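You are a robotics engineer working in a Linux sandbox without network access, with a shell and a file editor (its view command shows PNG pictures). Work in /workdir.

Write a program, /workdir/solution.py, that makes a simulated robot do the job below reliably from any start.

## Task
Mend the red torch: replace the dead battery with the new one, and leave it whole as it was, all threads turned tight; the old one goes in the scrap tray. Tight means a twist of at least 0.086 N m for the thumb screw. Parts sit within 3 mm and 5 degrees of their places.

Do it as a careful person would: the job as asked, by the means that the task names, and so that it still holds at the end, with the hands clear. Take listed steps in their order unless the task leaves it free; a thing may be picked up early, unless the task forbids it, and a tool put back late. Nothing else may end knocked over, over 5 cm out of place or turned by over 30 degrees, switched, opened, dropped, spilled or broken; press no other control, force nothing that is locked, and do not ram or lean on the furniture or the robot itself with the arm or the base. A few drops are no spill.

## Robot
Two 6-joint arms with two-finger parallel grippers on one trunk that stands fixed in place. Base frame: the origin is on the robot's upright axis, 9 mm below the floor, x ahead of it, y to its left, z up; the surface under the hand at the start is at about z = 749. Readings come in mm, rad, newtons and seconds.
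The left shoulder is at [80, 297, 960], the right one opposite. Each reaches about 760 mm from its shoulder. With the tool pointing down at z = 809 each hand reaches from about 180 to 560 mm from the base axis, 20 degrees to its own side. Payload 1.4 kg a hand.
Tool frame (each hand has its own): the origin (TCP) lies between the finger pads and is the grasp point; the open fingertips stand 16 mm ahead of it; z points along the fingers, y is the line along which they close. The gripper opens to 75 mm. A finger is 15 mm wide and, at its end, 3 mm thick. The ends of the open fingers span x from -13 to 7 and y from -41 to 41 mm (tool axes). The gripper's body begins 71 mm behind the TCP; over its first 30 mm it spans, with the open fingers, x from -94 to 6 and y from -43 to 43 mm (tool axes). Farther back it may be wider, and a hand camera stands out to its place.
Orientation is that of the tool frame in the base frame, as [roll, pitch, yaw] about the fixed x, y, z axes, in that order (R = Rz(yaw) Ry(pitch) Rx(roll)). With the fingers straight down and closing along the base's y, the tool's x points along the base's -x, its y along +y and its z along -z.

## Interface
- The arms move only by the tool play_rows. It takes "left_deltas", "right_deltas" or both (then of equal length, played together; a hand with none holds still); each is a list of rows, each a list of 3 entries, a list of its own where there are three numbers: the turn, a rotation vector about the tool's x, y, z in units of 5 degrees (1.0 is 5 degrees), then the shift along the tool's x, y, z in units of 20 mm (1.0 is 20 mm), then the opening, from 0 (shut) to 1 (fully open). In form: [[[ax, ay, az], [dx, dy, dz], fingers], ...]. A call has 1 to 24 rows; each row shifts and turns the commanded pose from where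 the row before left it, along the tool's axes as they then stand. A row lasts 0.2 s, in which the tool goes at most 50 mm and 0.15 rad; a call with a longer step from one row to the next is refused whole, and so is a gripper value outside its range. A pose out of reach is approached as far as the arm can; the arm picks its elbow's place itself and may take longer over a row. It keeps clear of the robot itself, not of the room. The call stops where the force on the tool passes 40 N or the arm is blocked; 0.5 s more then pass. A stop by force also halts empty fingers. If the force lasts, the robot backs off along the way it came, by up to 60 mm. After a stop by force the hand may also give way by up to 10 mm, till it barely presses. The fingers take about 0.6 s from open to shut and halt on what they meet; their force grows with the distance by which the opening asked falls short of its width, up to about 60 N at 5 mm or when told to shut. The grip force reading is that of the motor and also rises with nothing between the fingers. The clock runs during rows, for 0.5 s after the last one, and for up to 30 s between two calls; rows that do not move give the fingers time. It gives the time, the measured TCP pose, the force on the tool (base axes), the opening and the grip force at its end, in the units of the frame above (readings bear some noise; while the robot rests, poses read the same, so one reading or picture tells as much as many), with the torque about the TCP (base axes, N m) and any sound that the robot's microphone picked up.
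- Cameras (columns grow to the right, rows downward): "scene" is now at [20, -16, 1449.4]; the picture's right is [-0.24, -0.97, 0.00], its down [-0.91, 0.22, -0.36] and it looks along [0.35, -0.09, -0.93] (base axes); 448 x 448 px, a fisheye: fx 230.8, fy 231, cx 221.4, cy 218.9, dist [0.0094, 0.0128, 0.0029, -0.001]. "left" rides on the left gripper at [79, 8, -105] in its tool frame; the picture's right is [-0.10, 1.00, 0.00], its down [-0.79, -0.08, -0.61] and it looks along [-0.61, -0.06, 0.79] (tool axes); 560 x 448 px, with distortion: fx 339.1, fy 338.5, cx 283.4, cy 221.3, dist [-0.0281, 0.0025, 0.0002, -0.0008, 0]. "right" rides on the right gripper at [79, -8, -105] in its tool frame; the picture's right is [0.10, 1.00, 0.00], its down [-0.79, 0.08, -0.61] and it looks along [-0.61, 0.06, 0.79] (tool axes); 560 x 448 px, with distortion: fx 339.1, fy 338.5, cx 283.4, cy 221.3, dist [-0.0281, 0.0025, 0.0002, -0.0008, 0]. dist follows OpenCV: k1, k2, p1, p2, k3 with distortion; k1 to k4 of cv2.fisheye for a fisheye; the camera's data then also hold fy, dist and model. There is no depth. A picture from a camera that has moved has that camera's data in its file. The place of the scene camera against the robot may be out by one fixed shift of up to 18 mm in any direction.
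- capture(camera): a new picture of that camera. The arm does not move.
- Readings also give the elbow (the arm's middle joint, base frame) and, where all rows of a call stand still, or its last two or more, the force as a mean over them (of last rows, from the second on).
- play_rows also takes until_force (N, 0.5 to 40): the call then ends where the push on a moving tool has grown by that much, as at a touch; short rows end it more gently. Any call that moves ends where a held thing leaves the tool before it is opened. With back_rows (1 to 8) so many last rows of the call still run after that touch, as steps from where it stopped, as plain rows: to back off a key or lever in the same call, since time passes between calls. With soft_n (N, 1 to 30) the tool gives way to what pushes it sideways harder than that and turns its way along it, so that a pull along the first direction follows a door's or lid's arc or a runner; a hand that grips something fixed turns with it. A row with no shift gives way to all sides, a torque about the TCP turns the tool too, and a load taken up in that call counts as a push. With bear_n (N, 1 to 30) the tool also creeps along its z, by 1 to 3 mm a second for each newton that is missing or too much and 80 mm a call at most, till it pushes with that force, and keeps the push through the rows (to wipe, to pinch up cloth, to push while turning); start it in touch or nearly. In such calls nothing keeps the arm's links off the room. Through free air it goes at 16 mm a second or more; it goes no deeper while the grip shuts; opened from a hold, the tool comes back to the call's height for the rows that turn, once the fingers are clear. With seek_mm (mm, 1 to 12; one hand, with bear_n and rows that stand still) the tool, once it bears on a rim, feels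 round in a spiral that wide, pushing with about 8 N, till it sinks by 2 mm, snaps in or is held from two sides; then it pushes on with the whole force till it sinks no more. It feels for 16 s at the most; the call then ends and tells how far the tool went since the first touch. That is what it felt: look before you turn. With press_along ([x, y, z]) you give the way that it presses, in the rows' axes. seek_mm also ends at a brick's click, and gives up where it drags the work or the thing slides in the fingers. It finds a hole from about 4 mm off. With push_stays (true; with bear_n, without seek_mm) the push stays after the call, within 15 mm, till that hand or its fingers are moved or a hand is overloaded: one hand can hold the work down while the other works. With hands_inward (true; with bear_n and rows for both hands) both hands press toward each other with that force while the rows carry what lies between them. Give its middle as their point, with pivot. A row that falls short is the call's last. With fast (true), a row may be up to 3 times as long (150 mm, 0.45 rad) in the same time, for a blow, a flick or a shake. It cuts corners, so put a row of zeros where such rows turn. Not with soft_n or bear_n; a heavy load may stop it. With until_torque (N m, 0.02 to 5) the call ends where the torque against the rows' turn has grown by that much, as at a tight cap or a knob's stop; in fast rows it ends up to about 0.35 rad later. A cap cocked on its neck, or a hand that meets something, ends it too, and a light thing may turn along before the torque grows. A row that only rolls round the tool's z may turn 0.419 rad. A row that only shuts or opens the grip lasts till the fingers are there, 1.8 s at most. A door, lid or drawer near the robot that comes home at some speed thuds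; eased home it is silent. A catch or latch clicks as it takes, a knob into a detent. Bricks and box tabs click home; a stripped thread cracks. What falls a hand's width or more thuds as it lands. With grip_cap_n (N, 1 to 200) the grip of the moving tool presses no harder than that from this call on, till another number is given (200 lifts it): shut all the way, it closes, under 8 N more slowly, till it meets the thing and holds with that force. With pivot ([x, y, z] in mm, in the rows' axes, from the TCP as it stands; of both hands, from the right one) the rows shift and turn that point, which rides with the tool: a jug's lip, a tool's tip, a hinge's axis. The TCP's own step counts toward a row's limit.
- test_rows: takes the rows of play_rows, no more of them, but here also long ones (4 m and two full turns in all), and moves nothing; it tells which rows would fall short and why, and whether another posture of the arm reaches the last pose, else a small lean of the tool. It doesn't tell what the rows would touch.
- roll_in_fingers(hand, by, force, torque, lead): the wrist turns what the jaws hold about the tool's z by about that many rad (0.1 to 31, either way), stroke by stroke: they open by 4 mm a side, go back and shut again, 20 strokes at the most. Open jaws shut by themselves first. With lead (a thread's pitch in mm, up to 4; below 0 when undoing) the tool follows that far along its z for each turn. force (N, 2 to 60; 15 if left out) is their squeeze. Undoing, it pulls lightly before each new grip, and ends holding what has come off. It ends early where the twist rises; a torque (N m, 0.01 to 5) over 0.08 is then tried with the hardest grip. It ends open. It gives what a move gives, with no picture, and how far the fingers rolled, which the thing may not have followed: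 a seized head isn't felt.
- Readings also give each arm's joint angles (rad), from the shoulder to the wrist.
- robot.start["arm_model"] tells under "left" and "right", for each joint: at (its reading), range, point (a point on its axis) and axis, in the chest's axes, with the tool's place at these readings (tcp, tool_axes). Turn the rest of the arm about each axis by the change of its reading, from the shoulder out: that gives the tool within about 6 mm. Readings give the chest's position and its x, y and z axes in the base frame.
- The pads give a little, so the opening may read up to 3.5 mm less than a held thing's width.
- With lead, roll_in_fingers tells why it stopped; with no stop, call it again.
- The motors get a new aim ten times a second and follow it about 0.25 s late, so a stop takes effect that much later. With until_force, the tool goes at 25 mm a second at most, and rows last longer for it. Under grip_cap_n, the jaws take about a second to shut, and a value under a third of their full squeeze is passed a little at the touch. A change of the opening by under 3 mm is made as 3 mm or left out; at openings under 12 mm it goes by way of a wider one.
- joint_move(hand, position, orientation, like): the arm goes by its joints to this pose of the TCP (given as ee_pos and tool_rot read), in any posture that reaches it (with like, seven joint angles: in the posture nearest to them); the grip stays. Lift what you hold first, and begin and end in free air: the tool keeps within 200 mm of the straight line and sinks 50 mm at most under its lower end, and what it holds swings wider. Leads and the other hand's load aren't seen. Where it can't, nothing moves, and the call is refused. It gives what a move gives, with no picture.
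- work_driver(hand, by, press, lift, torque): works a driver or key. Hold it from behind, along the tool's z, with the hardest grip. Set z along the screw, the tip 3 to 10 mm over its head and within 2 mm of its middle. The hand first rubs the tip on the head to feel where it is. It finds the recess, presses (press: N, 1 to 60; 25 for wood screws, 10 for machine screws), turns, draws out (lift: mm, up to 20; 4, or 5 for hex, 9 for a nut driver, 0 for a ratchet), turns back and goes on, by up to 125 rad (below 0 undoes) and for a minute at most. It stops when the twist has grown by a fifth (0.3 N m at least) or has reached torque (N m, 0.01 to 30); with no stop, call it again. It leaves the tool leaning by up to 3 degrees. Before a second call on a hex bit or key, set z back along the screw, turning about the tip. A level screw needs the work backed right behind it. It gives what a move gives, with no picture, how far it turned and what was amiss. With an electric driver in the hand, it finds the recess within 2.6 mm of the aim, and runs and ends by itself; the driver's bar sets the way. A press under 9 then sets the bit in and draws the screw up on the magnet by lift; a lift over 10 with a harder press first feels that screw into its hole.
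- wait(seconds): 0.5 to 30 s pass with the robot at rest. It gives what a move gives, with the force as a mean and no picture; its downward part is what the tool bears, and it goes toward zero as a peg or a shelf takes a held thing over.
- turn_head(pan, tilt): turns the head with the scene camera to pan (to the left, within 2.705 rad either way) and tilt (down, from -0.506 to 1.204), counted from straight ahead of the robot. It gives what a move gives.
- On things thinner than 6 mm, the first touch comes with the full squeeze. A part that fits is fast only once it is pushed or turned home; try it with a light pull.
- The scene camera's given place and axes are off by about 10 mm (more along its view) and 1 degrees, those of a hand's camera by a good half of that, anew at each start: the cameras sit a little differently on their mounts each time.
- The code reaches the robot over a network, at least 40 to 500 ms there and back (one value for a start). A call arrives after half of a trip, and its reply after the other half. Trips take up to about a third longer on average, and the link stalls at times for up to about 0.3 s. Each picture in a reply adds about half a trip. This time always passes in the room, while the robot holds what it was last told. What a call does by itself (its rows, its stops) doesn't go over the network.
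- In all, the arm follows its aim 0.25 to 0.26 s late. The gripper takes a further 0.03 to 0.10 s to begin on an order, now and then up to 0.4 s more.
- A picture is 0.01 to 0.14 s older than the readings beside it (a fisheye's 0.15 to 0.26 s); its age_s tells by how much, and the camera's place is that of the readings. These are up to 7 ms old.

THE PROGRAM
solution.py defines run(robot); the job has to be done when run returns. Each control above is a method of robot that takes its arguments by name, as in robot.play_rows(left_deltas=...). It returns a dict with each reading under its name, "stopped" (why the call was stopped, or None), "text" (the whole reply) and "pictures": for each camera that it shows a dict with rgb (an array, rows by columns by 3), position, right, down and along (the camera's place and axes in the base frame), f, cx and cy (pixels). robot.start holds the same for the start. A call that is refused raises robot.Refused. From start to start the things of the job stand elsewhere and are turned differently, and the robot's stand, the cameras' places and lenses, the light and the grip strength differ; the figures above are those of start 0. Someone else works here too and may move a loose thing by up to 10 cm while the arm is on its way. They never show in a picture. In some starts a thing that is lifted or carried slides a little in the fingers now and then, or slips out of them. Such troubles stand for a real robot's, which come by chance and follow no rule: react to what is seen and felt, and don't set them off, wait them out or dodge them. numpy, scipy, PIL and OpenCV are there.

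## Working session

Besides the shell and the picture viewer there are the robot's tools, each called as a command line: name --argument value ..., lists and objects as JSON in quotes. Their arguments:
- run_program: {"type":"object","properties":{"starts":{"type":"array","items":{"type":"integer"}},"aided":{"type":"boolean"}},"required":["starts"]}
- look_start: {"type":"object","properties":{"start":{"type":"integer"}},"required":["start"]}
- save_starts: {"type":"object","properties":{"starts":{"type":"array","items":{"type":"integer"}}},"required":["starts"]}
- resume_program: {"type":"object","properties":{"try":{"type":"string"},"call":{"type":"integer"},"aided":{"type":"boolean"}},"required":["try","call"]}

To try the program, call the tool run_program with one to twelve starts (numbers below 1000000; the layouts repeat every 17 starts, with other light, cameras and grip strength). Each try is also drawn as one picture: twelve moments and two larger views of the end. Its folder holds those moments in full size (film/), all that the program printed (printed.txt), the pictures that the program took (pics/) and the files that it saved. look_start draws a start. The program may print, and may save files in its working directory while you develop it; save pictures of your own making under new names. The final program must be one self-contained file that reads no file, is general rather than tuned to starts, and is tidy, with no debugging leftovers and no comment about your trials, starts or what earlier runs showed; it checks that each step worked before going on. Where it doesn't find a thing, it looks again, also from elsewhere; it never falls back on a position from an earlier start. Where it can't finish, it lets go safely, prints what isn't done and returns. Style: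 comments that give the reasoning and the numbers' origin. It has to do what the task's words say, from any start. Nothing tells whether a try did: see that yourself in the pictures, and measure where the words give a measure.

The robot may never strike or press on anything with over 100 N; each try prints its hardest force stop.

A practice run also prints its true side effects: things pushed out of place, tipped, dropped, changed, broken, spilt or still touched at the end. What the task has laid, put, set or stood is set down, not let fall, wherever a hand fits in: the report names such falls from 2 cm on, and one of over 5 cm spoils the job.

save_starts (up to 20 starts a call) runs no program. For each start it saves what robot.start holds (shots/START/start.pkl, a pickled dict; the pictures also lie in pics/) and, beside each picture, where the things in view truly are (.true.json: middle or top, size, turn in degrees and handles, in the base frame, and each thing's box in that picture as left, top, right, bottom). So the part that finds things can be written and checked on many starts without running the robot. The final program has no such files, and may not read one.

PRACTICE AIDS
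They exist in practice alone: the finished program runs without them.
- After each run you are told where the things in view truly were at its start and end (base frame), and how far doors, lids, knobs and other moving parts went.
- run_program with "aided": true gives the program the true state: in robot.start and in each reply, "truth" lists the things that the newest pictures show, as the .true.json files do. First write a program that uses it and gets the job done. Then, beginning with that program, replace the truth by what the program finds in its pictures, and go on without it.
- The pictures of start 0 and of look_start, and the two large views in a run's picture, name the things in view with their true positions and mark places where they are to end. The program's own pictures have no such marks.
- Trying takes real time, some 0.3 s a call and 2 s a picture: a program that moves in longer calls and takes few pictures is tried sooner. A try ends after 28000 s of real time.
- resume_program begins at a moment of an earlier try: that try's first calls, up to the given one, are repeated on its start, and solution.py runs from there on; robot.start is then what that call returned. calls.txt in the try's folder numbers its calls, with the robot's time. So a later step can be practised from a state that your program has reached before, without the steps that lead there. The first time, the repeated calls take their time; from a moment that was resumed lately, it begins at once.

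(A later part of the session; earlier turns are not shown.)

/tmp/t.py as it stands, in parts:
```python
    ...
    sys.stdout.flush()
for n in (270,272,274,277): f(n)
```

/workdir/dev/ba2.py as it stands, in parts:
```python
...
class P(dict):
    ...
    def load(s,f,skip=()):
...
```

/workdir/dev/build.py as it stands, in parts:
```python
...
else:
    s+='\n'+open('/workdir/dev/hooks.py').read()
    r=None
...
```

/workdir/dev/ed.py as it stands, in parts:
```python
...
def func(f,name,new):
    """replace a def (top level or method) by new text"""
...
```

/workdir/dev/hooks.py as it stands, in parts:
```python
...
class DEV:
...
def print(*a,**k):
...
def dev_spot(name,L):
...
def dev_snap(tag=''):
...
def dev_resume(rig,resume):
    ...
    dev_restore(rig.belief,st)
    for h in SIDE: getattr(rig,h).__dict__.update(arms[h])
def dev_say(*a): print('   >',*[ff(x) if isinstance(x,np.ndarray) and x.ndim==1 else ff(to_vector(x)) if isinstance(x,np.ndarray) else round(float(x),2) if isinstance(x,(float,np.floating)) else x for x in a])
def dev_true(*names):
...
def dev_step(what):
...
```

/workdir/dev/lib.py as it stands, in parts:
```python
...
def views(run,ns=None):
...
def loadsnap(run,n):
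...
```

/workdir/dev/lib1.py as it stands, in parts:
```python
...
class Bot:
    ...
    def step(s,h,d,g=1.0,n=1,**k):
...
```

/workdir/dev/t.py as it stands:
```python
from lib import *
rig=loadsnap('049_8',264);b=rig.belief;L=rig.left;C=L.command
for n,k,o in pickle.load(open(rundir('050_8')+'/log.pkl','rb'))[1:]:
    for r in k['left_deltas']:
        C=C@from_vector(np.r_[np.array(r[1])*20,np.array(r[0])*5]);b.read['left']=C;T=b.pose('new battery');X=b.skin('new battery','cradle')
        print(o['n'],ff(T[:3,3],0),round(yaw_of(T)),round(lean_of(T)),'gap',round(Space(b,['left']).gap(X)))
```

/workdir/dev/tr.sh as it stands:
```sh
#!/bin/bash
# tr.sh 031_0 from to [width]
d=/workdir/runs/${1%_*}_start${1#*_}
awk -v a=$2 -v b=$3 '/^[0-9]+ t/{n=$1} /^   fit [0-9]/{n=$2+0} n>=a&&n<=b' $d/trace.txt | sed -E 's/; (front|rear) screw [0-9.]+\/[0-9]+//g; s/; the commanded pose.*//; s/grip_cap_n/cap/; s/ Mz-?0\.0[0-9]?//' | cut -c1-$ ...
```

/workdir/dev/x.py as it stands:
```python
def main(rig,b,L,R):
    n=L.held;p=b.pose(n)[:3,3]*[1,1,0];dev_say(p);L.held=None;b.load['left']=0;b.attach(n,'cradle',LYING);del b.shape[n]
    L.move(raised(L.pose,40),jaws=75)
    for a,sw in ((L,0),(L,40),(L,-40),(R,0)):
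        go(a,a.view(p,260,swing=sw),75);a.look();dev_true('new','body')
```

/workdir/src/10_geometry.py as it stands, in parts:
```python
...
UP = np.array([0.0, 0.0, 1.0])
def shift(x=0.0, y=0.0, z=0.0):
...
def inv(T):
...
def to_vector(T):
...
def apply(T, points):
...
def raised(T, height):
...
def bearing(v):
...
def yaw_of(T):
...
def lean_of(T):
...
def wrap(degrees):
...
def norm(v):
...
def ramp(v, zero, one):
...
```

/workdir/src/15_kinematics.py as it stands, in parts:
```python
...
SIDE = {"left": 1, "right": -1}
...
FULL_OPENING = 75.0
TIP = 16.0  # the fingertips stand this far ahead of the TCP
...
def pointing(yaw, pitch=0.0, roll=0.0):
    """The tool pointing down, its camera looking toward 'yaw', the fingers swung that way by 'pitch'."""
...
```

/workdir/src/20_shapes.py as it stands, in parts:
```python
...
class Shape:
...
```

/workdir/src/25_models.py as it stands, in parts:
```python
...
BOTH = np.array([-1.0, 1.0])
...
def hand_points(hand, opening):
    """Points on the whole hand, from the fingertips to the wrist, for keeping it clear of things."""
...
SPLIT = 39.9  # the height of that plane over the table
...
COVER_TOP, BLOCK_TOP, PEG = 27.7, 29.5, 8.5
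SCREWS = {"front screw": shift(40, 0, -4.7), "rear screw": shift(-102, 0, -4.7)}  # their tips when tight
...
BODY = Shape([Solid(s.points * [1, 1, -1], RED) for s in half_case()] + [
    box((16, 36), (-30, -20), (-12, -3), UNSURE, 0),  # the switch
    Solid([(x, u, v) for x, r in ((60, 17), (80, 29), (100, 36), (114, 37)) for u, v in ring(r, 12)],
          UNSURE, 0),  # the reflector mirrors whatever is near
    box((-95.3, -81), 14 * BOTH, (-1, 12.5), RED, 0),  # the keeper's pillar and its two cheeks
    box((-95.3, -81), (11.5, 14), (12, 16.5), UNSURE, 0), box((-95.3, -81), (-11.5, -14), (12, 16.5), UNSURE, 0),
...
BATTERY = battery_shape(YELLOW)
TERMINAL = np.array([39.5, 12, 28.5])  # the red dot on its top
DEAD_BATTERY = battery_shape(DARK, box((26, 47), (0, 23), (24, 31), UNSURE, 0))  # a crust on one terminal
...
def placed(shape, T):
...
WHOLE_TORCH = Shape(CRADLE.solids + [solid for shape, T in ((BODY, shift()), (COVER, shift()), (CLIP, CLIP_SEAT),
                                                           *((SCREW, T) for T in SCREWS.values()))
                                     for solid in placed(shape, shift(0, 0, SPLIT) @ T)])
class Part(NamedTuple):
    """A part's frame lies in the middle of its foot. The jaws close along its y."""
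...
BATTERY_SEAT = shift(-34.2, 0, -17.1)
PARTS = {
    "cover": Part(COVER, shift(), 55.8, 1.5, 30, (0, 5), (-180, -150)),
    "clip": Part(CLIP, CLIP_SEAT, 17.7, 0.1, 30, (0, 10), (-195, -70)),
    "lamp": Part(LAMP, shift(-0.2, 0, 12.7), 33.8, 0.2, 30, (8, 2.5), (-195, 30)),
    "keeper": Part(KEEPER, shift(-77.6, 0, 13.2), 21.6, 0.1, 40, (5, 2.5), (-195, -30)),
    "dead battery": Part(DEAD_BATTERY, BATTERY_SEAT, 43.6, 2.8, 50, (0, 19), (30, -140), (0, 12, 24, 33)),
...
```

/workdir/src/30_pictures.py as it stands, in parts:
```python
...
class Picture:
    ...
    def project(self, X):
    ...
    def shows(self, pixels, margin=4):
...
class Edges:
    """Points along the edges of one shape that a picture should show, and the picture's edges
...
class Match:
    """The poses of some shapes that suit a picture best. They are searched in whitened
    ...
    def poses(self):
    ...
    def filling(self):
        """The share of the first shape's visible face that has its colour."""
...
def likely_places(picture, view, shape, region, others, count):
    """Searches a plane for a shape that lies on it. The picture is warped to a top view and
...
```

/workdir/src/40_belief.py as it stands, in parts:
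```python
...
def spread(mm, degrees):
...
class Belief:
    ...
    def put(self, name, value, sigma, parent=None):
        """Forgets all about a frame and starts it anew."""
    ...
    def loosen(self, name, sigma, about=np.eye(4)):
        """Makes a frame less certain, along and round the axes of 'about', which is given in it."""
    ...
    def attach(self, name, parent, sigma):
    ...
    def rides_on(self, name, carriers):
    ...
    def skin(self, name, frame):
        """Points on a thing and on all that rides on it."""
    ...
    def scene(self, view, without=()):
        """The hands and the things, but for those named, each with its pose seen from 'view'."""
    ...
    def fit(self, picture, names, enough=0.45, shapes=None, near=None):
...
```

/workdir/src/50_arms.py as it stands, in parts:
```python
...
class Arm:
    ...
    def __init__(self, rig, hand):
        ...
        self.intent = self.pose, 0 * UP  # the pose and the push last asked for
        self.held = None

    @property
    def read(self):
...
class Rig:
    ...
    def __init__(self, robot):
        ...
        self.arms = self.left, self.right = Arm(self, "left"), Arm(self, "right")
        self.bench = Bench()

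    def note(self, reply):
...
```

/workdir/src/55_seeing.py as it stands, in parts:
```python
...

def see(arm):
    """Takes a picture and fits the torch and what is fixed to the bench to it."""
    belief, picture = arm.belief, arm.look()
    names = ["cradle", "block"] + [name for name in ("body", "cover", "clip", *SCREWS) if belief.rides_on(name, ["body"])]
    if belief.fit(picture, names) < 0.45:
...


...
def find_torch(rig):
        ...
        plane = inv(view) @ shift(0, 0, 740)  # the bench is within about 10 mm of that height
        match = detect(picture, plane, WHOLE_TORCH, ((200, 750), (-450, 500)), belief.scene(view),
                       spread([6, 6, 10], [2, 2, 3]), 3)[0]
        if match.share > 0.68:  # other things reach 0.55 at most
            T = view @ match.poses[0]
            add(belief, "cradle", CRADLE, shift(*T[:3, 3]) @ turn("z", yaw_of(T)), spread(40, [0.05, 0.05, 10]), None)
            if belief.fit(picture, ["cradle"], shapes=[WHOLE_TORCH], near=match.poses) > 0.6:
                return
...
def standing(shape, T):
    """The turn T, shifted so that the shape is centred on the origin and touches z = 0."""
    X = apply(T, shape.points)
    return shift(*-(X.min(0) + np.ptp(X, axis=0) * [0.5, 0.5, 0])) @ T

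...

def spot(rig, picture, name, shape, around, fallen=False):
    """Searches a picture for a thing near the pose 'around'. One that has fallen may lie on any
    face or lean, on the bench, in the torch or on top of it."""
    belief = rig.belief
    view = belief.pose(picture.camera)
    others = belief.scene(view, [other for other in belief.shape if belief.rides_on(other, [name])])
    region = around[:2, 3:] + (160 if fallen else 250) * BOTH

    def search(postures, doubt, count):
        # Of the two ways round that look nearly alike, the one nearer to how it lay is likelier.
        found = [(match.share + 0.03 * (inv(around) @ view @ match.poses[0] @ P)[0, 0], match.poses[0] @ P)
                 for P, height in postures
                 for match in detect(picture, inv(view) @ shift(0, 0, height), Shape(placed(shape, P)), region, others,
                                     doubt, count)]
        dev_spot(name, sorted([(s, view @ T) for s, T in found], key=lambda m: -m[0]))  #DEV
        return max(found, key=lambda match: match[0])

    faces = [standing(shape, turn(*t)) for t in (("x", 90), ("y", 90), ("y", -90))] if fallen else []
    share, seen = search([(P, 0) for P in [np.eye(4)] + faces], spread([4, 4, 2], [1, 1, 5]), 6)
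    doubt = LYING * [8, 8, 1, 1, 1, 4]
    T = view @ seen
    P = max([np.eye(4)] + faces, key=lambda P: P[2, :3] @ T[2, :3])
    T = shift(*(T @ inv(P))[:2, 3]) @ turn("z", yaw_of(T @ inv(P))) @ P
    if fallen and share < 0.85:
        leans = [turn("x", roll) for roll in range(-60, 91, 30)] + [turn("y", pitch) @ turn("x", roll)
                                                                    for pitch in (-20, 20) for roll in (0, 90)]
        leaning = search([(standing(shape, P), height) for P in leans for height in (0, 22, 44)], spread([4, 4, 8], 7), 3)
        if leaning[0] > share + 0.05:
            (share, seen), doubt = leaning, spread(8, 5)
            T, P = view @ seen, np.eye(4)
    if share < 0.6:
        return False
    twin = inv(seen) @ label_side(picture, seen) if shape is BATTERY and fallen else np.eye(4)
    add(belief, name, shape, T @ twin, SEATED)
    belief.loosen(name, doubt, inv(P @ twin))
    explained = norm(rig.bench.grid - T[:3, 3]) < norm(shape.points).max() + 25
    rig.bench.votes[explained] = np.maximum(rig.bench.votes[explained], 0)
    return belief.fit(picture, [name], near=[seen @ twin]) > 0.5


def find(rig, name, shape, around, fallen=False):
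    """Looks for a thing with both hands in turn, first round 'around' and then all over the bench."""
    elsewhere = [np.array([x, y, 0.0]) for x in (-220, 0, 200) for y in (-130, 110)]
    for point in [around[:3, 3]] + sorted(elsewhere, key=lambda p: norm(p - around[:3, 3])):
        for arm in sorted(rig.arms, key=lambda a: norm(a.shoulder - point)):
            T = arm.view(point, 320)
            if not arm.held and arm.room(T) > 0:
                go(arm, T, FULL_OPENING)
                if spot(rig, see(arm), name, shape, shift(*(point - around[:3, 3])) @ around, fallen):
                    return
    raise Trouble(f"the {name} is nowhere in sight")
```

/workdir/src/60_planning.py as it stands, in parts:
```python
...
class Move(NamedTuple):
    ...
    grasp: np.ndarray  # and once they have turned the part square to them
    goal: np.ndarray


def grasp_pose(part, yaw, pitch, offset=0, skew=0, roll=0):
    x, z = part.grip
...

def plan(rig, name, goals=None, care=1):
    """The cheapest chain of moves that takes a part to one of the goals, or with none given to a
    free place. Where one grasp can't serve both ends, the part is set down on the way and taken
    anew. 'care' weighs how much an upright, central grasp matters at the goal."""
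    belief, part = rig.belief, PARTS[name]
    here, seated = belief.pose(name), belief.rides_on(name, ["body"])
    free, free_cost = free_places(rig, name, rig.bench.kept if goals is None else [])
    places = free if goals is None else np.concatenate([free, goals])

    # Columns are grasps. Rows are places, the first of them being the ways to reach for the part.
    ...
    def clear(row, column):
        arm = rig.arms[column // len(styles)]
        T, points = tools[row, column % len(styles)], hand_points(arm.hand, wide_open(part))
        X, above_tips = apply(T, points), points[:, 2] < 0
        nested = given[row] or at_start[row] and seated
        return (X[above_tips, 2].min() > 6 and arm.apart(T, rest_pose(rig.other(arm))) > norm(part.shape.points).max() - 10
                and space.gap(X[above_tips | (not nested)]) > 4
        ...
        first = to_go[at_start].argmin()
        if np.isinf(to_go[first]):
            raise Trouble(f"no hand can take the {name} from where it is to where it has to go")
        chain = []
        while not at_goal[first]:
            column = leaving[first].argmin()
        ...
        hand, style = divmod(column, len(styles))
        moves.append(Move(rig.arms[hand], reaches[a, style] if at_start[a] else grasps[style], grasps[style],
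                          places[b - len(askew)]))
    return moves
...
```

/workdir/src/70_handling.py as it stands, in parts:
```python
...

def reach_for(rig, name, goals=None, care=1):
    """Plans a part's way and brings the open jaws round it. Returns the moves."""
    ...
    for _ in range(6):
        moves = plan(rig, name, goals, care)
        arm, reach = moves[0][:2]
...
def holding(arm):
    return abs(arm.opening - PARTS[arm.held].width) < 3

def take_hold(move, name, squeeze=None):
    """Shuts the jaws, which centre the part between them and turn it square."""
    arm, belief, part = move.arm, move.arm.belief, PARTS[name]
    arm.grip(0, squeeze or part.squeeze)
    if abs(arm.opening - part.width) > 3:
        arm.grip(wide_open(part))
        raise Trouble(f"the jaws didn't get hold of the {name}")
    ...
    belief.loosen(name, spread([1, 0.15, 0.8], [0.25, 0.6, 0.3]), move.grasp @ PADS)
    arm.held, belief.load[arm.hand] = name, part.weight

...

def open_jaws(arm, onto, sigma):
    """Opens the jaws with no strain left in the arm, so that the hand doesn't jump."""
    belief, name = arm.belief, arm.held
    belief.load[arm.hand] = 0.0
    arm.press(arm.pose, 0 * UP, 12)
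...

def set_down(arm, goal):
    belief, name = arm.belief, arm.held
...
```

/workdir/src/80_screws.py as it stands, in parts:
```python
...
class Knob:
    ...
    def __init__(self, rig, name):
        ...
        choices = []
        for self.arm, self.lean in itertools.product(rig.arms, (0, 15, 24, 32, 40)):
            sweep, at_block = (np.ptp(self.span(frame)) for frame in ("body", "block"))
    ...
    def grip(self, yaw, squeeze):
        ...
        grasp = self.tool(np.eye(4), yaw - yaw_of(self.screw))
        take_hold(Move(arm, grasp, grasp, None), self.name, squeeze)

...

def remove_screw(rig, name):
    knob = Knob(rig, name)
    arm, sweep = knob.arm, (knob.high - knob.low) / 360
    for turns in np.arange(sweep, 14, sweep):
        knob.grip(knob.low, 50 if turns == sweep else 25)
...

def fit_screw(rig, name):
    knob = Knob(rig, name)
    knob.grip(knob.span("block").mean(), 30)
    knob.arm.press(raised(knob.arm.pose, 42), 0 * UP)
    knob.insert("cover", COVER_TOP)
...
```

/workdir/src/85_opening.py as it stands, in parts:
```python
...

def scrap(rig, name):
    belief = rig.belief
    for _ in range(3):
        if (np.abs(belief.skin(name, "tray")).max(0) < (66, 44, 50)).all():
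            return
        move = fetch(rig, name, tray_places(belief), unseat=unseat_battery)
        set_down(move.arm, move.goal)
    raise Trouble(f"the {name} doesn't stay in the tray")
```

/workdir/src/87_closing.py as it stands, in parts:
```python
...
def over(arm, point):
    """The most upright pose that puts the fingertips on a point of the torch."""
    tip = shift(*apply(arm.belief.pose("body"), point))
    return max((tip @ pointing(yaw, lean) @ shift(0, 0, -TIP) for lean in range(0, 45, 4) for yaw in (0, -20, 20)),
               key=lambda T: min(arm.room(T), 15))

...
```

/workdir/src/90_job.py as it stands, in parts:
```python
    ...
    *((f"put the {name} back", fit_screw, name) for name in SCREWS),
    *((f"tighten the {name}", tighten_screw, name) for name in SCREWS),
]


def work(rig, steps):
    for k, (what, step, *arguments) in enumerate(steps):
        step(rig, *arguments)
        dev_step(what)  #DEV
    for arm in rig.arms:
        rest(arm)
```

```bash
cd /workdir; cat > /tmp/e.py <<'E'
from dev.ed import *
func('40','detect','''
def try_pose(picture, shape, T, doubt, others):
    """Matches a shape from a first guess T, which has the spread 'doubt'. Returns a score and the pose."""
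    match = Match(picture, [shape], [T], np.diag(doubt), others)
    T = match.poses[0]
    # A few edges fit anywhere, so a shape that is mostly hidden counts for less.
    whole = len(Edges(picture, shape, T, [(shape, T)]))
    shown = picture.shows(picture.project(apply(T, shape.skin))).mean() * match.count / (whole + 1)
    return match.share * ramp(match.filling(), 0.45, 0.8) * ramp(shown, 0.1, 0.6), T


def detect(picture, view, shape, region, others, doubt, count):
    """Scores and poses before the camera of a shape that lies on a plane."""
    return [try_pose(picture, shape, view @ T, doubt, others)
            for T in likely_places(picture, view, shape, region, others, count)]


def ranked(matches):
    return sorted(matches, key=lambda match: -match[0])
''')
sub('55','''        match = detect(picture, plane, WHOLE_TORCH, ((200, 750), (-450, 500)), belief.scene(view),
                       spread([6, 6, 10], [2, 2, 3]), 3)[0]
        if match.share > 0.68:  # other things reach 0.55 at most
            T = view @ match.poses[0]''','''        score, seen = ranked(detect(picture, plane, WHOLE_TORCH, ((200, 750), (-450, 500)), belief.scene(view),
                                    spread([6, 6, 10], [2, 2, 3]), 3))[0]
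        if score > 0.68:  # other things reach 0.55 at most
            T = view @ seen''')
sub('55','shapes=[WHOLE_TORCH], near=match.poses)','shapes=[WHOLE_TORCH], near=[seen])')
func('55','spot','''
def spot(rig, picture, name, shape, around, fallen=False):
    """Searches a picture for a thing near the pose 'around'. One that has fallen may lie on any
    face or lean, on the bench, in the torch or on top of it."""
    belief = rig.belief
    view = belief.pose(picture.camera)
    others = belief.scene(view, [other for other in belief.shape if belief.rides_on(other, [name])])
    region = around[:2, 3:] + (160 if fallen else 250) * BOTH

    def search(postures, heights, doubt, count):
        # Of the two ways round that look nearly alike, the one nearer to how it lay is likelier.
        return ranked((score + 0.03 * (inv(around) @ view @ T @ P)[0, 0], T @ P) for P in postures for height in heights
                      for score, T in detect(picture, inv(view) @ shift(0, 0, height), Shape(placed(shape, P)),
                                             region, others, doubt, count))

    faces = [np.eye(4)] + [standing(shape, turn(*how)) for how in (("x", 90), ("y", 90), ("y", -90)) if fallen]
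    score, seen = search(faces, [0], spread([4, 4, 2], [1, 1, 5]), 6)[0]
    dev_spot(name, [(score, view @ seen)])  #DEV
    face = max(faces, key=lambda P: P[2, :3] @ (view @ seen)[2, :3])
    foot = view @ seen @ inv(face)
    T, doubt = shift(*foot[:2, 3]) @ turn("z", yaw_of(foot)) @ face, LYING * [8, 8, 1, 1, 1, 4]
    if fallen and score < 0.85:
        leans = [(0, roll) for roll in range(-60, 91, 30)] + list(itertools.product((-20, 20), (0, 90)))
        matches = search([standing(shape, turn("y", a) @ turn("x", b)) for a, b in leans], (0, 22, 44), spread([4, 4, 8], 7), 3)
        # A box at the wrong roll has much the same outline, so the best are tried at other rolls too.
        middle = shift(*shape.skin.mean(0))
        best = ranked(try_pose(picture, shape, guess @ middle @ turn("x", roll) @ inv(middle), spread(5, 6), others)
                      for _, guess in matches[:6] for roll in range(-60, 91, 30))[0]
        dev_spot(name, [(best[0], view @ best[1])])  #DEV
        if best[0] > max(score + 0.03, 0.78):
            (score, seen), T, doubt = best, view @ best[1], spread(8, 5)
    if score < (0.68 if fallen else 0.6):
        return False
    twin = inv(seen) @ label_side(picture, seen) if shape is BATTERY and fallen else np.eye(4)
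    add(belief, name, shape, T @ twin, SEATED)
    belief.loosen(name, doubt, inv(face @ twin))
    explained = norm(rig.bench.grid - T[:3, 3]) < norm(shape.points).max() + 25
    rig.bench.votes[explained] = np.maximum(rig.bench.votes[explained], 0)
    return belief.fit(picture, [name], near=[seen @ twin]) > 0.5
''')
func('55','find','''
def find(rig, name, shape, around, fallen=False):
    """Looks for a thing with both hands, first at 'around' from several sides, then all over the bench."""
    here = around[:3, 3] * [1, 1, 0]
    elsewhere = sorted((np.array([x, y, 0.0]) for x in (-220, 0, 200) for y in (-130, 110)), key=lambda p: norm(p - here))
    for point, swing in [(here, swing) for swing in (0, 35, -35)] + [(point, 0) for point in elsewhere]:
        for arm in sorted(rig.arms, key=lambda a: norm(a.shoulder - point)):
            T = arm.view(point, 280 if fallen else 320, swing=swing)
            if not arm.held and arm.room(T) > 0:
                go(arm, T, FULL_OPENING)
                if spot(rig, see(arm, fallen), name, shape, shift(*(point - here)) @ around, fallen):
                    return
    raise Trouble(f"the {name} is nowhere in sight")
''')
sub('55','''def see(arm):
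    """Takes a picture and fits the torch and what is fixed to the bench to it."""
    belief, picture = arm.belief, arm.look()
''','''def see(arm, knocked=False):
    """Takes a picture and fits the torch and what is fixed to the bench to it."""
    belief, picture = arm.belief, arm.look()
    if knocked:
        guesses = [belief.pose("body")] + [shift(x, 0, SPLIT) for x in range(0, 90, 14)]
        belief.refit(picture, "body", guesses, spread([5, 2, 1], [2, 1, 2]))
''')
sub('25','np.array([39.5, 12, 28.5])','np.array([40, 12, 28.5])')
# ---- planning
sub('60','''    goal: np.ndarray

''','''    goal: np.ndarray
    part: Part  # as it lies

''')
sub('60','''def grasp_pose(''','''# The ways to hold a battery, as turns that bring the jaws' line to y: across its width, across a
# diagonal (33 degrees from that), across its thickness, and the last also when it stands on end.
HOLDS = ([turn("x", roll) for roll in (0, 33, -33, 90, -90, 147, -147, 180)]
         + [turn("y", pitch) @ turn("x", 90) for pitch in (90, -90)])


def as_it_lies(name, T):
    """A part the way it offers itself to the jaws at the pose T, and its own frame in that one's."""
    part, k = PARTS[name], np.argmax([hold[2, :3] @ T[2, :3] for hold in HOLDS])
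    if k == 0:
        return part, np.eye(4)
    posture = standing(part.shape, HOLDS[k])
    shape = Shape([solid for solid in placed(part.shape, posture) if solid.outline])
    _, y, z = shape.points.T
    widest = min(z[y > y.max() - 1].max(), z[y < y.min() + 1].max())
    return part._replace(shape=shape, width=np.ptp(y), grip=(0, widest - 8), offsets=(0,)), posture


def grasp_pose(''')
sub('60','def plan(rig, name, goals=None, care=1):','def plan(rig, name, goals=None, care=1, tip=0.0, snug=False):')
sub('60','''    anew. 'care' weighs how much an upright, central grasp matters at the goal."""
    belief, part = rig.belief, PARTS[name]
''','''    anew. 'care' weighs how much an upright, central grasp matters at the goal. With 'tip' the
    part arrives rolled by that much. With 'snug' the fingertips may brush what lies next to it."""
    belief = rig.belief
''')
sub('60','''    places = free if goals is None else np.concatenate([free, goals])
''','''    part, posture = as_it_lies(name, here)
    here, jaws = here @ inv(posture), round(part.width + 12) if snug else wide_open(part)
    places = free @ standing(part.shape, turn("x", tip)) if tip else free if goals is None else np.concatenate([free, goals])
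''')
sub('60','hand_points(arm.hand, wide_open(part))','hand_points(arm.hand, jaws if at_start[row] else round(part.width + 14))')
sub('60','at_start[row] and seated\n','at_start[row] and (seated or snug)\n')
sub('60','''        if np.isinf(to_go[first]):
''','''        if np.isinf(to_go[first]):
            if not snug:
                return plan(rig, name, goals, care, tip, True)
''')
sub('60','''        moves.append(Move(rig.arms[hand], reaches[a, style] if at_start[a] else grasps[style], grasps[style],
                          places[b - len(askew)]))''','''        reach, grasp = inv(posture) @ [reaches[a, style] if at_start[a] else grasps[style], grasps[style]]
        moves.append(Move(rig.arms[hand], reach, grasp, places[b - len(askew)] @ posture, part, jaws))''')
sub('60','''    part: Part  # as it lies
''','''    part: Part  # as it lies
    jaws: float  # their opening while they reach for it
''')
# ---- handling
func('70','unmoved','''
def lies_flat(T):
    return lean_of(T) < 9 and T[2, 3] < 8


def unmoved(arm, name):
    """Looks whether a thing still is where it was. If it isn't, it is searched for."""
    belief, shape = arm.belief, arm.belief.shape[name]
    before, picture = belief.pose(name), see(arm)
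    if belief.rides_on(name, ["body"]):
        return True
    belief.loosen(name, LYING)
    fallen = not lies_flat(before)
    if belief.fit(picture, [name], 0.55) < 0.55 and not spot(arm.rig, picture, name, shape, before, fallen):
        find(arm.rig, name, shape, before, name in PARTS)
        return False
    return norm(to_vector(inv(before) @ belief.pose(name))) < 8
''')
func('70','reach_for','''
def reach_for(rig, name, goals=None, care=1, tip=0.0):
    """Plans a part's way and brings the open jaws round it. Returns the moves."""
    belief = rig.belief
    for _ in range(6):
        if not tip and as_it_lies(name, belief.pose(name))[0] is not PARTS[name]:
            raise Trouble(f"the {name} has tipped over")
        moves = plan(rig, name, goals, care, tip)
        arm, reach, _, _, part, jaws = moves[0]
        above = part.shape.points[:, 2].max() - part.grip[1] + 6
        go(arm, raised(belief.pose(name) @ reach, above + 28), jaws)
        if unmoved(arm, name):
            arm.move(raised(belief.pose(name) @ reach, above))
            if unmoved(arm, name):
                arm.settle(raised(belief.pose(name) @ reach, above), 2)
                arm.settle(belief.pose(name) @ reach, 1)
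                return moves
    raise Trouble(f"the {name} doesn't stay where it is seen")
''')
sub('70','abs(arm.opening - PARTS[arm.held].width) < 3','abs(arm.opening - arm.held_width) < 3')
sub('70','move.arm.belief, PARTS[name]','move.arm.belief, move.part')
sub('70','arm.grip(wide_open(part))','arm.grip(move.jaws)')
sub('70','arm.held, belief.load[arm.hand] = name, part.weight','arm.held, arm.held_width, belief.load[arm.hand] = name, part.width, part.weight')
sub('50','        self.held = None\n','        self.held, self.held_width = None, 0.0\n')
sub('80','Move(arm, grasp, grasp, None)','Move(arm, grasp, grasp, None, PARTS[self.name], 34)')
func('70','set_down','''
def lower(arm, goal, onto=None):
    """Carries the held part to a place on the bench, or in a thing, which may get moved meanwhile."""
    belief, name = arm.belief, arm.held
    place = inv(belief.pose(onto or "cradle")) @ goal
    for _ in range(4):
        go(arm, raised(belief.pose(onto or "cradle") @ place, 36 if onto else 20) @ inv(belief.value[name]))
        watch(arm)
        if not onto or unmoved(arm, onto):
            break
    T = belief.pose(onto or "cradle") @ place @ inv(belief.value[name])
    if arm.room(T) < -25:
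        raise Trouble(f"the place for the {name} is out of reach")
    arm.move(raised(T, 8), 15)
    belief.load[arm.hand] = 0.0
    arm.press(raised(T, -2), -1.0 * UP)
    if apply(arm.pose - T, arm.point)[2] > 7:
        raise Trouble(f"something is in the way under the {name}")


def set_down(arm, goal, onto=None):
    name = arm.held
    lower(arm, goal, onto)
    let_go(arm, "cradle", LYING + spread(1, 1))
    unmoved(arm, name)
''')
sub('85','''unseat=unseat_battery)
        set_down(move.arm, move.goal)''','''unseat=unseat_battery)
        set_down(move.arm, move.goal, "tray")''')
sub('80','''def remove_screw(rig, name):
''','''def remove_screw(rig, name):
    if rig.belief.parent[name] == "block":
        return
''')
sub('80','''def fit_screw(rig, name):
''','''def fit_screw(rig, name):
    if rig.belief.parent[name] == "cover":
        return
''')
sub('25','''PARTS = {
''','''PARTS = {
    "body": Part(BODY, shift(), 55.8, 3.0, 55, (-15, -9), (0, 0)),
''')
func('90','work','''
def work(rig, steps):
    for k, (what, step, *arguments) in enumerate(steps):
        for attempt in range(6):
            try:
                if attempt:
                    recover(rig)
                step(rig, *arguments)
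                break
            except Trouble as trouble:
                print(f"Trying to {what}: {trouble}")
                dev_snap("trouble")  #DEV
        else:
            raise Trouble(what)
        dev_step(what)  #DEV
    for arm in rig.arms:
        rest(arm)
''')
sub('90',''' tighten_screw, name) for name in SCREWS),
''',''' tighten_screw, name) for name in SCREWS),
    ("leave the torch in its cradle as it lay", reseat_torch, 2.5),
''')
E
PYTHONPATH=. python3 /tmp/e.py
cat > src/88_recovery.py <<'E'
# ---------------------------------------------------------------------------------------------
# When something has gone wrong
# ---------------------------------------------------------------------------------------------

def empty_hand(arm):
    """Leaves a held part where it is if that is its seat, or else sets it down at a safe place."""
    rig, belief, name = arm.rig, arm.belief, arm.held
    if name == "body":
        let_go(arm, "cradle", spread(2, 2))
    elif norm((belief.pose(name, "body") - PARTS[name].seat)[:3, 3]) < 8:
        let_go(arm, "cover" if name in (*SCREWS, "clip") else "body", spread(1, 1))
    elif name in SCREWS:
        Knob(rig, name).insert("block", BLOCK_TOP)
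    else:
        belief.load[arm.hand] = PARTS[name].weight
        arm.press(raised(arm.pose, 15), 0 * UP)
        watch(arm)
        places, cost = free_places(rig, name, [])
        places = places @ as_it_lies(name, belief.pose(name))[1]
        tools = places @ inv(belief.value[name])
        cost += norm((tools - arm.pose)[:, :3, 3]) / 100 + 10 * ramp(arm.room(tools), 8, -20)
        set_down(arm, places[cost.argmin()])


def set_right(rig, name):
    """Gets a fallen part to lie flat on the bench. One that lies on the wrong face is rolled
    past its tipping point and eased over, a quarter turn at a time."""
    belief = rig.belief
    for _ in range(5):
        T = belief.pose(name)
        if lies_flat(T) or name == "dead battery" and in_tray(belief, name):
            return
        part, posture = as_it_lies(name, T)
        roll = -bearing(posture[[2, 1], 2])
        tipping = bearing([np.ptp(part.shape.points[:, 2]), part.width])
        tip = -np.sign(roll) * (tipping + 12 if abs(wrap(4 * roll)) < 1 else abs(roll) % 90 - 8)
        move = reach_for(rig, name, tip=tip)[0]
        arm = move.arm
        take_hold(move, name)
        lower(arm, move.goal)
        open_jaws(arm, "cradle", LYING)
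        arm.move(arm.pose @ shift(0, 0, -25), 3)
        arm.move(raised(arm.pose, 40))
        find(rig, name, PARTS[name].shape, belief.pose(name), True)
    raise Trouble(f"the {name} doesn't lie flat")


def reseat_torch(rig, within):
    """Puts the torch back in its cradle if it has slid forward by more than 'within'."""
    belief, arm, part = rig.belief, rig.left, PARTS["body"]
    waist = (part.grip[0], 0, part.grip[1])
    for _ in range(3):
        slid = belief.pose("body")[0, 3]
        dev_say("slid", slid)  #DEV
        if slid < within:
            return
        go(arm, raised(over(arm, waist), 60), FULL_OPENING)
        see(arm)
        arm.settle(raised(over(arm, waist), 40), 2)
        T = over(arm, waist)
        arm.settle(T, 1.5)
        grasp = inv(belief.pose("body")) @ T
        take_hold(Move(arm, grasp, grasp, None, part, FULL_OPENING), "body")
        fitting, lift = Fitting(arm, "cradle", shift(0, 0, SPLIT)), 16 if slid > 20 else 4
        for T in (raised(T, lift), fitting.tool(lift, 3), fitting.tool(2, 3)):
            arm.press(T, 0 * UP)
        arm.press(fitting.tool(2), np.array([-3.0, 0, 0]))
        arm.press(fitting.tool(-4), np.array([-2.0, 0, 0]))
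        let_go(arm, "cradle", spread(2, 2))
        see(arm, True)
        jolted(belief)
    raise Trouble("the torch doesn't go back into its cradle")


def recover(rig):
    """Gets to a state from which a step can begin anew: the hands empty, the torch in its cradle,
    and each loose part found and lying flat."""
    belief = rig.belief
    for arm in rig.arms:
        if arm.held and holding(arm):
            empty_hand(arm)
        elif arm.held:
            rig.lost.add(arm.held)
            belief.attach(arm.held, "cradle", LYING)
            arm.held, belief.load[arm.hand] = None, 0.0
        if "body" in belief.shape and arm.pose[2, 3] < 150:
            arm.grip(max(arm.jaws, min(arm.opening + 8, FULL_OPENING)))
            arm.move(raised(arm.pose, 50))
    for name in sorted(rig.lost):
        if name == "body":
            see(rig.left, True)
        else:
            find(rig, name, PARTS[name].shape, belief.pose(name), True)
        dev_true(name.split()[0], "body")  #DEV
        rig.lost.remove(name)
    if "body" in belief.shape:
        for name in PARTS:
            if name != "body" and belief.parent.get(name) == "cradle":
                set_right(rig, name)
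        reseat_torch(rig, 8)
E
python3 - <<'E'
from dev.ed import *
sub('85','''        if (np.abs(belief.skin(name, "tray")).max(0) < (66, 44, 50)).all():''','''        if in_tray(belief, name):''')
sub('85','''def scrap(''','''def in_tray(belief, name):
    X = belief.skin(name, "tray")
    return (np.abs(X).max(0) < (68, 46, 52)).all() and X[:, 2].min() < 8


def scrap(''')
sub('87','''    tip = shift(*apply(arm.belief.pose("body"), point))
    return max((tip @ pointing(yaw, lean) @ shift(0, 0, -TIP) for lean in range(0, 45, 4) for yaw in (0, -20, 20)),
               key=lambda T: min(arm.room(T), 15))''','''    tip = arm.belief.pose("body") @ shift(*point)
    return max((tip @ pointing(0, lean) @ shift(0, 0, -TIP) for lean in range(0, 45, 4)), key=lambda T: min(arm.room(T), 15))''')
sub('80','''itertools.product(rig.arms, (0, 15''','''itertools.product([arm for arm in rig.arms if arm.held] or rig.arms, (0, 15''')
sub('dev/hooks.py',"    for h in SIDE: getattr(rig,h).__dict__.update(arms[h])\n","    for a in rig.arms: a.__dict__.update(arms[a.hand]);a.held_width=a.held_width or a.held and PARTS[a.held].width\n")
sub('50','        self.bench = Bench()\n','        self.bench, self.lost = Bench(), set()\n')
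E
sed -i 's/(270,272,274,277)/(272,274)/' /tmp/t.py; OMP_NUM_THREADS=1 python3 /tmp/t.py | cut -c1-150
echo "def main(rig,b,L,R): recover(rig);dev_snap('recovered');work(rig,STEPS[7:]);dev_true('')" > dev/x.py; python3 dev/build.py dev/x.py 050_start8 266
```

```text
   spot new battery 0.49 [-58 2 47 -57 l89]
   spot new battery 0.95 [-31 -6 58 -0 l144]
   fit 277l 0.95 z0.0 new battery 0.95/233 [0.1 -0.0 -0.1 -0.0 -0.2 0.0]
272 True [-30.6    2.06  46.04] [36.34 -0.11 -0.14] 48
[40.07 11.97 28.5 ] 45.734833
   spot new battery 0.17 [-76 95 45 -60 l90]
   spot new battery 0.92 [-30 10 34 -0 l35]
   fit 277l 0.93 z0.1 new battery 0.93/204 [0.2 -0.1 -0.2 0.1 -0.1 0.2]
274 True [-30.23   1.91  45.74] [35.61 -0.52  0.03] 46
[40.52 10.74 28.5 ] 44.935104
```

resume_program --try "runs/050_start8" --call 266 --aided true

```text
start 8: the program ran to its end; ended at 392 s after 5 calls; force stops 0; side effects: none; picture: runs/056_start8/film.png
truly, at the start (base frame, mm): new battery middle [467.0, 218.0, 753.0], turned -5.0 degrees; case cover middle [386.0, 132.0, 797.0], turned -44.0 degrees; grip clip middle [393.0, 191.0, 781.0], turned -44.0 degrees; thumb screw middle [302.0, 192.0, 796.0], turned -44.0 degrees; thumb screw middle [405.0, 94.0, 796.0], turned -44.0 degrees; scrap tray top [581.0, -4.0, 742.0], turned -3.0 degrees; torch body middle [386.0, 132.0, 775.0], turned -44.0 degrees; leaflet middle [603.0, 346.0, 871.0], turned -47.0 degrees; scrap tray middle [581.0, -4.0, 750.0], turned -3.0 degrees
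truly, at the end (base frame, mm): new battery middle [269.0, 78.0, 759.0], turned -7.0 degrees; side lamp middle [238.0, 267.0, 742.0], turned -74.0 degrees; case cover middle [306.0, -31.0, 757.0], turned -36.0 degrees; battery keeper middle [457.0, -26.0, 743.0], turned -134.0 degrees; grip clip middle [324.0, 15.0, 749.0], turned -36.0 degrees; dead battery middle [581.0, -6.0, 757.0], turned -2.0 degrees; scrap tray top [581.0, -4.0, 742.0], turned -3.0 degrees; torch body middle [389.0, 129.0, 775.0], turned -44.0 degrees; leaflet middle [603.0, 346.0, 871.0], turned -47.0 degrees; scrap tray middle [581.0, -4.0, 750.0], turned -3.0 degrees; brown mailer right lid wing middle [92.0, 510.0, 739.0], turned to 0.0 degrees (shut 90.0, open 0.0)
truly, parts that move: brown mailer right lid wing turns from 90 (shut) to 0 (open) degrees: 0 at the start, 0 to 0 on the way, 0 at the end
FAILED Trouble('no hand can take the new battery from where it is to where it has to go')
```

```bash
cd /workdir; cut -c1-150 runs/056_start8/trace.txt | grep -v "^   fit"; dev/tr.sh 050_8 264 266 130 | head -3; dev/tr.sh 055_8 267 268 130;  cd dev; python3 - <<'E'
exec(open('/workdir/dev/lib.py').read())
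V_=views('056_8');F=sorted(glob.glob('/workdir/runs/056_start8/film/*'));print(len(F),F[0][-30:])
ims=[cv2.resize(cv2.imread(f),(420,336)) for f in (F[0],F[-1])]+[cv2.resize(V_[0].raw[::-1,::-1,::-1].copy(),(420,336))]
cv2.imwrite('m.png',np.hstack(ims))
E
```

```text
267 t387 L2  tip[-32.3 2.2 97.7] r[0.1 0.1 0.5] push[-0.5 -0.9 9.2] Mz0.02 o43.6 g50 
268 t388 L3  tip[-47.2 -20.5 133.9] r[-7.5 -0.3 0.4] push[-0.1 -0.9 10.7] Mz0.0 o43.6 g50 
269 t390 R7  tip[250.7 -309.8 225.5] r[49.8 15.3 -0.3] push[-0.1 0.2 -0.5] Mz-0.01 o74.9 g0 
270 t392 L6  tip[-68.2 4.3 127.2] r[14.2 -1.4 0.4] push[1.2 -0.5 8.0] Mz0.0 o74.6 g0 
   spot new battery 0.52 [-48 -106 4 38 l1]
   spot new battery 0.93 [-45 -110 7 38 l19]
    true new battery -46.7 -105.6 21.0 yaw 37 tilt 161 0 42
    true torch body 4.2 14.4 37.0 yaw 0 tilt 0 1 72
plan:1506 < plan:1505 < reach_for:1560 < set_right:2131 < recover:2193 < main:2327 < run:2323
== SNAP 271 end (56 s)
265 t383 L2  tip[-5.2 131.3 62.6] r[38.1 -0.9 -0.2] push[0.0 0.2 0.1] o43.6 g50 
266 t386 L8  tip[-21.1 27.2 105.9] r[8.1 -0.0 0.4] push[0.8 0.4 -8.1] o0.0 g38 {'stopped': 'stopped in row 6 (left hand): the held
~~~~~~~^^^^^^^^^
267 t387 L2  tip[-31.5 2.7 138.1] r[0.1 0.1 0.7] push[-0.6 -0.8 7.1] o74.6 g0 
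268 t389 R7  tip[249.8 -311.2 225.1] r[49.9 15.1 -0.4] push[-0.1 0.3 -0.4] o74.9 g0 
12 ns/056_start8/film/00_381s.png
```

View /workdir/dev/m.png

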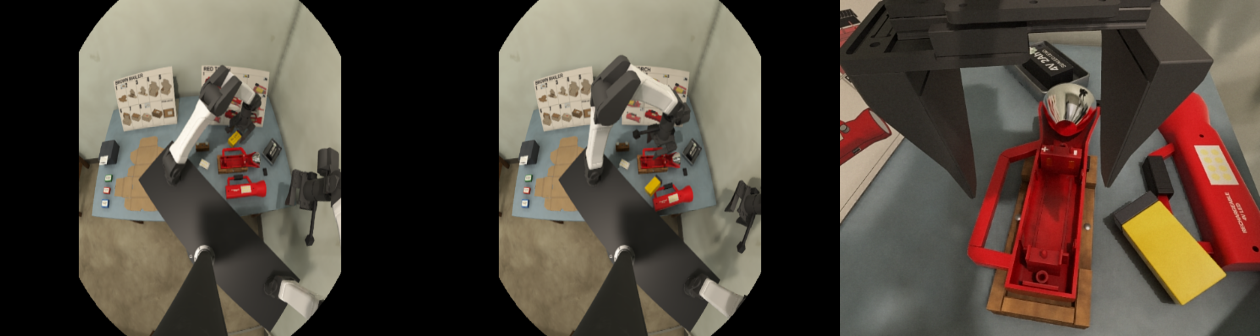

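```bash
cd /workdir; cat > /tmp/t.py <<'E'
exec(open('/workdir/dev/lib.py').read())
rig=loadsnap('056_8',271);b=rig.belief;n='new battery'
T=b.pose(n);print(to_vector(T),lean_of(T),T[2])
part,P=as_it_lies(n,T);print(part.width,part.grip,to_vector(P))
for tip in (69,-69,60,50,45):
    try: plan(rig,n,tip=tip)
    except Trouble as e: print(tip,'no')
for tip in (69,60,45):
  for pitch in (0,20,40):
    X=apply(standing(part.shape,turn('x',tip))@grasp_pose(part,0,pitch),hand_points('left',58));print(tip,pitch,X[:,2].min().round(1),X[hand_points('left',58)[:,2]<0,2].min().round(1),end=' | ')
E
python3 /tmp/t.py
```

```text
[ -51.76 -103.11   33.9   154.31   52.71   11.01] 161.73616786919567 [ 0.03  0.31 -0.95 33.9 ]
52.08824926034876 (0, np.float64(15.746261926655187)) [  0.     7.76  35.78 147.     0.     0.  ]
69 no
-69 no
60 no
50 no
45 no
69 0 -8.4 -4.0 | 69 20 -9.2 -6.1 | 69 40 -10.7 -10.7 | 60 0 -9.2 -0.9 | 60 20 -10.2 -2.5 | 60 40 -11.1 -5.2 | 45 0 -9.9 2.9 | 45 20 -11.3 0.6 | 45 40 -12.6 -3.2 | 
```

```bash
cd /workdir; cat > /tmp/e.py <<'E'
from dev.ed import *
import re
f='/workdir/src/60_planning.py';s=open(f).read()
s=s[:s.index('# The ways to hold')]+'''# The ways to hold a battery, as turns that bring the jaws' line to y: across its width, across a
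# diagonal (33 degrees from that), across its thickness, and that also when it stands on end.
# With each goes the roll that takes it past its next tipping point on the way to lying flat.
HOLDS = ([(np.eye(4), 0), (turn("x", 180), -66)]
         + [(turn("x", s * roll), -s * tip) for roll, tip in ((33, 10), (90, 48), (147, 34)) for s in BOTH]
         + [(turn("y", s * 90) @ turn("x", 90), -60) for s in BOTH])


'''+s[s.index('def as_it_lies'):]
open(f,'w').write(s)
func('60','as_it_lies','''
def as_it_lies(name, T):
    """A part the way it offers itself to the jaws at the pose T, its own frame in that one's, and
    the roll with which to set it down."""
    part, (hold, tip) = PARTS[name], max(HOLDS, key=lambda way: way[0][2, :3] @ T[2, :3])
    if not tip:
        return part, hold, tip
    posture = standing(part.shape, hold)
    shape = Shape([solid for solid in placed(part.shape, posture) if solid.outline])
    _, y, z = shape.points.T
    widest = min(z[y > y.max() - 1].max(), z[y < y.min() + 1].max())
    return part._replace(shape=shape, width=np.ptp(y), grip=(0, widest - 7), offsets=(0,)), posture, tip
''')
sub('55','X = apply(T, shape.points)\n    return shift(*-','X = np.vstack([solid.points for solid in placed(shape, T) if solid.outline])\n    return shift(*-')
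sub('60','care=1, tip=0.0, snug=False','care=1, snug=False')
sub('60',''' With 'tip' the
    part arrives rolled by that much. With 'snug' the fingertips may brush what lies next to it."""''',''' With 'snug' the
    fingertips may brush what lies next to the part."""''')
sub('60','''    part, posture = as_it_lies(name, here)
''','''    part, posture, tip = as_it_lies(name, here)
    if tip and goals is not None:
        raise Trouble(f"the {name} has tipped over")
''')
sub('60','''turn("x", tip)) if tip else free if goals is None else np.concatenate([free, goals])''','''turn("x", tip)) if tip else free
    places = places if goals is None else np.concatenate([places, goals])''')
sub('60','round(part.width + 14))','round(part.width + 14 * (not tip)))')
sub('60','care, tip, True)','care, True)')
sub('70','care=1, tip=0.0):','care=1):')
sub('70','''        if not tip and as_it_lies(name, belief.pose(name))[0] is not PARTS[name]:
            raise Trouble(f"the {name} has tipped over")
        moves = plan(rig, name, goals, care, tip)''','''        moves = plan(rig, name, goals, care)''')
sub('70','''    open_jaws(arm, onto, sigma)
    arm.move(''','''    open_jaws(arm, onto, sigma)
    if abs(arm.pose[2, 1]) > 0.3:  # the part leans on the lower finger, which eases it down
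        arm.move(arm.pose @ shift(0, 0, -20), 3)
    arm.move(''')
sub('70','''    if belief.fit(picture, [name], 0.55) < 0.55 and''','''    enough = 0.75 if fallen else 0.55
    if belief.fit(picture, [name], enough) < enough and''')
func('88','set_right','''
def set_right(rig, name):
    """Gets a fallen part to lie flat on the bench, a quarter turn at a time."""
    for _ in range(5):
        if lies_flat(rig.belief.pose(name)) or name == "dead battery" and in_tray(rig.belief, name):
            return
        move = fetch(rig, name)
        set_down(move.arm, move.goal)
        dev_true(name.split()[0])  #DEV
    raise Trouble(f"the {name} doesn't lie flat")
''')
E
PYTHONPATH=. python3 /tmp/e.py; cat > /tmp/t.py <<'E'
exec(open('/workdir/dev/lib.py').read())
rig=loadsnap('056_8',271);b=rig.belief;n='new battery'
plan(rig,n)
for h,tip in HOLDS[1:]:
    b.put(n,shift(120,100)@turn('z',40)@standing(BATTERY,h),LYING,'cradle')
    try: plan(rig,n)
    except Trouble as e: print(tip,'no')
E
python3 /tmp/t.py | cut -c1-90
cat > dev/x.py <<'E'
def main(rig,b,L,R):
    n=L.held;go(L,b.pose('body')@shift(-30,2,24)@turn('x',30)@inv(b.value[n]));L.move(raised(L.pose,-18));L.grip(54)
    recover(rig);dev_snap('recovered')
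    m=fetch(rig,n);a=m.arm;lower(a,m.goal@standing(BATTERY,turn('x',66)));let_go(a,'cradle',LYING);unmoved(a,n);dev_true('new');dev_snap('side')
    recover(rig);dev_snap('recovered');work(rig,STEPS[7:]);dev_true('')
E
python3 dev/build.py dev/x.py 049_start8 264
```

```text
Traceback (most recent call last):
  File "/tmp/t.py", line 3, in <module>
    plan(rig,n)
    ~~~~^^^^^^^
  File "/workdir/src/60_planning.py", line 115, in plan
    return plan(rig, name, goals, care, True)
  File "/workdir/src/60_planning.py", line 116, in plan
    raise Trouble(f"no hand can take the {name} from where it is to where it has to go")
Trouble: no hand can take the new battery from where it is to where it has to go
```

resume_program --try "runs/049_start8" --call 264 --aided true

```text
start 8: the program ran to its end; ended at 555 s after 94 calls; force stops 0; side effects: none; picture: runs/057_start8/film.png
truly, at the start (base frame, mm): new battery middle [467.0, 218.0, 753.0], turned -5.0 degrees; case cover middle [386.0, 132.0, 797.0], turned -44.0 degrees; grip clip middle [393.0, 191.0, 781.0], turned -44.0 degrees; thumb screw middle [302.0, 192.0, 796.0], turned -44.0 degrees; thumb screw middle [405.0, 94.0, 796.0], turned -44.0 degrees; scrap tray top [581.0, -4.0, 742.0], turned -3.0 degrees; torch body middle [386.0, 132.0, 775.0], turned -44.0 degrees; leaflet middle [603.0, 346.0, 871.0], turned -47.0 degrees; scrap tray middle [581.0, -4.0, 750.0], turned -3.0 degrees
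truly, at the end (base frame, mm): new battery middle [431.0, -143.0, 760.0], turned -42.0 degrees; side lamp middle [238.0, 267.0, 742.0], turned -74.0 degrees; case cover middle [311.0, 24.0, 757.0], turned -44.0 degrees; battery keeper middle [457.0, -26.0, 743.0], turned -134.0 degrees; grip clip middle [319.0, 83.0, 749.0], turned -44.0 degrees; dead battery middle [581.0, -5.0, 757.0], turned -3.0 degrees; scrap tray top [582.0, -2.0, 742.0], turned -4.0 degrees; scrap tray middle [582.0, -2.0, 750.0], turned -4.0 degrees; torch body middle [387.0, 132.0, 775.0], turned -43.0 degrees; leaflet middle [603.0, 346.0, 871.0], turned -47.0 degrees; brown mailer tuck flap middle [77.0, 632.0, 739.0], turned to -0.0 degrees (shut 90.0, open 0.0); brown mailer lid middle [23.0, 576.0, 739.0], turned to -0.0 degrees (shut 90.0, open 0.0); leaflet middle [198.0, 781.0, 871.0], turned -44.0 degrees; brown mailer back wall middle [-33.0, 517.0, 739.0], turned to -0.0 degrees (shut 90.0, open 0.0)
truly, parts that move: brown mailer right lid wing turns from 90 (shut) to 0 (open) degrees: 0 at the start, 0 to 0 on the way, 0 at the end; brown mailer tuck flap turns from 90 (shut) to 0 (open) degrees: -0 at the start, -0 to -0 on the way, -0 at the end; brown mailer lid turns from 90 (shut) to 0 (open) degrees: -0 at the start, -0 to -0 on the way, -0 at the end; brown mailer back wall turns from 90 (shut) to 0 (open) degrees: -0 at the start, -0 to -0 on the way, -0 at the end
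FAILED Trouble('the right arm stopped in row 2 (right hand): the held thing left the tool; the commanded pose is now the measured one')
```

```bash
cd /workdir; grep -E "spot|true|SNAP|> plan|stopped|heard|slid" runs/057_start8/trace.txt | sed -E 's/ +/ /g; s/new battery//; s/ tip.*push/ push/' | cut -c1-90 | uniq | tr '\n' '|'; grep -E "^[0-9]+ t" runs/057_start8/trace.txt | tail -3 | cut -c1-110
```

```text
 spot  0.46 [-87 -3 38 -125 l90]| spot  0.96 [-32 9 36 1 l31]| true  -30.6 1.6 48.0 yaw 1 tilt 31 23 73| true torch body 2.1 15.2 37.0 yaw 0 tilt 0 1 72| > plan  ('left', (0, 0, 0), (0, 0), 42, '204 -150 90')| spot  1.01 [204 -149 2 90 l0]| true  204.4 -145.4 15.0 yaw 91 tilt 0 0 30| > slid 2.57|== SNAP 290 recovered (86 s)| > plan  ('right', (0, 0, 0), (0, 0), 40, '220 -150 0')| spot  0.97 [217 -135 21 7 l91]| true  220.0 -147.0 22.0 yaw 6 tilt 90 0 44|== SNAP 308 side (112 s)| > plan  ('right', (0, 0, 0), (0, 0), 26, '220 -134 0')| spot  1.02 [217 -154 -1 -1 l0]| true  218.5 -151.3 15.0 yaw -1 tilt 180 0 30| > plan  ('left', (0, 24, 0), (0, 0), 22, '220 -163 0')| spot  0.97 [224 -120 23 2 l90]| true  225.8 -134.4 22.0 yaw 2 tilt 90 0 44| > plan  ('right', (0, 0, 0), (0, 0), 20, '216 -150 84')|358 t555 R2 push[-0.2 0.2 -3.3] Mz-0.02 o0.0 g39 {'stopped': 'stopped in row 2 (right hand|== SNAP 358 end (174 s)|356 t553 R1  tip[222.6 -135.5 38.3] r[2.7 -2.7 0.2] push[-0.2 0.1 -0.1] Mz0.05 o56.1 g0 
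357 t554 R2 grip_cap_n=50 tip[222.6 -135.9 38.2] r[2.7 -2.7 0.2] push[-0.1 0.0 0.0] Mz0.01 o29.4 g50 
358 t555 R2  tip[223.1 -133.1 73.4] r[2.6 -2.8 1.3] push[-0.2 0.2 -3.3] Mz-0.02 o0.0 g39 {'stopped': 'stopped 
```

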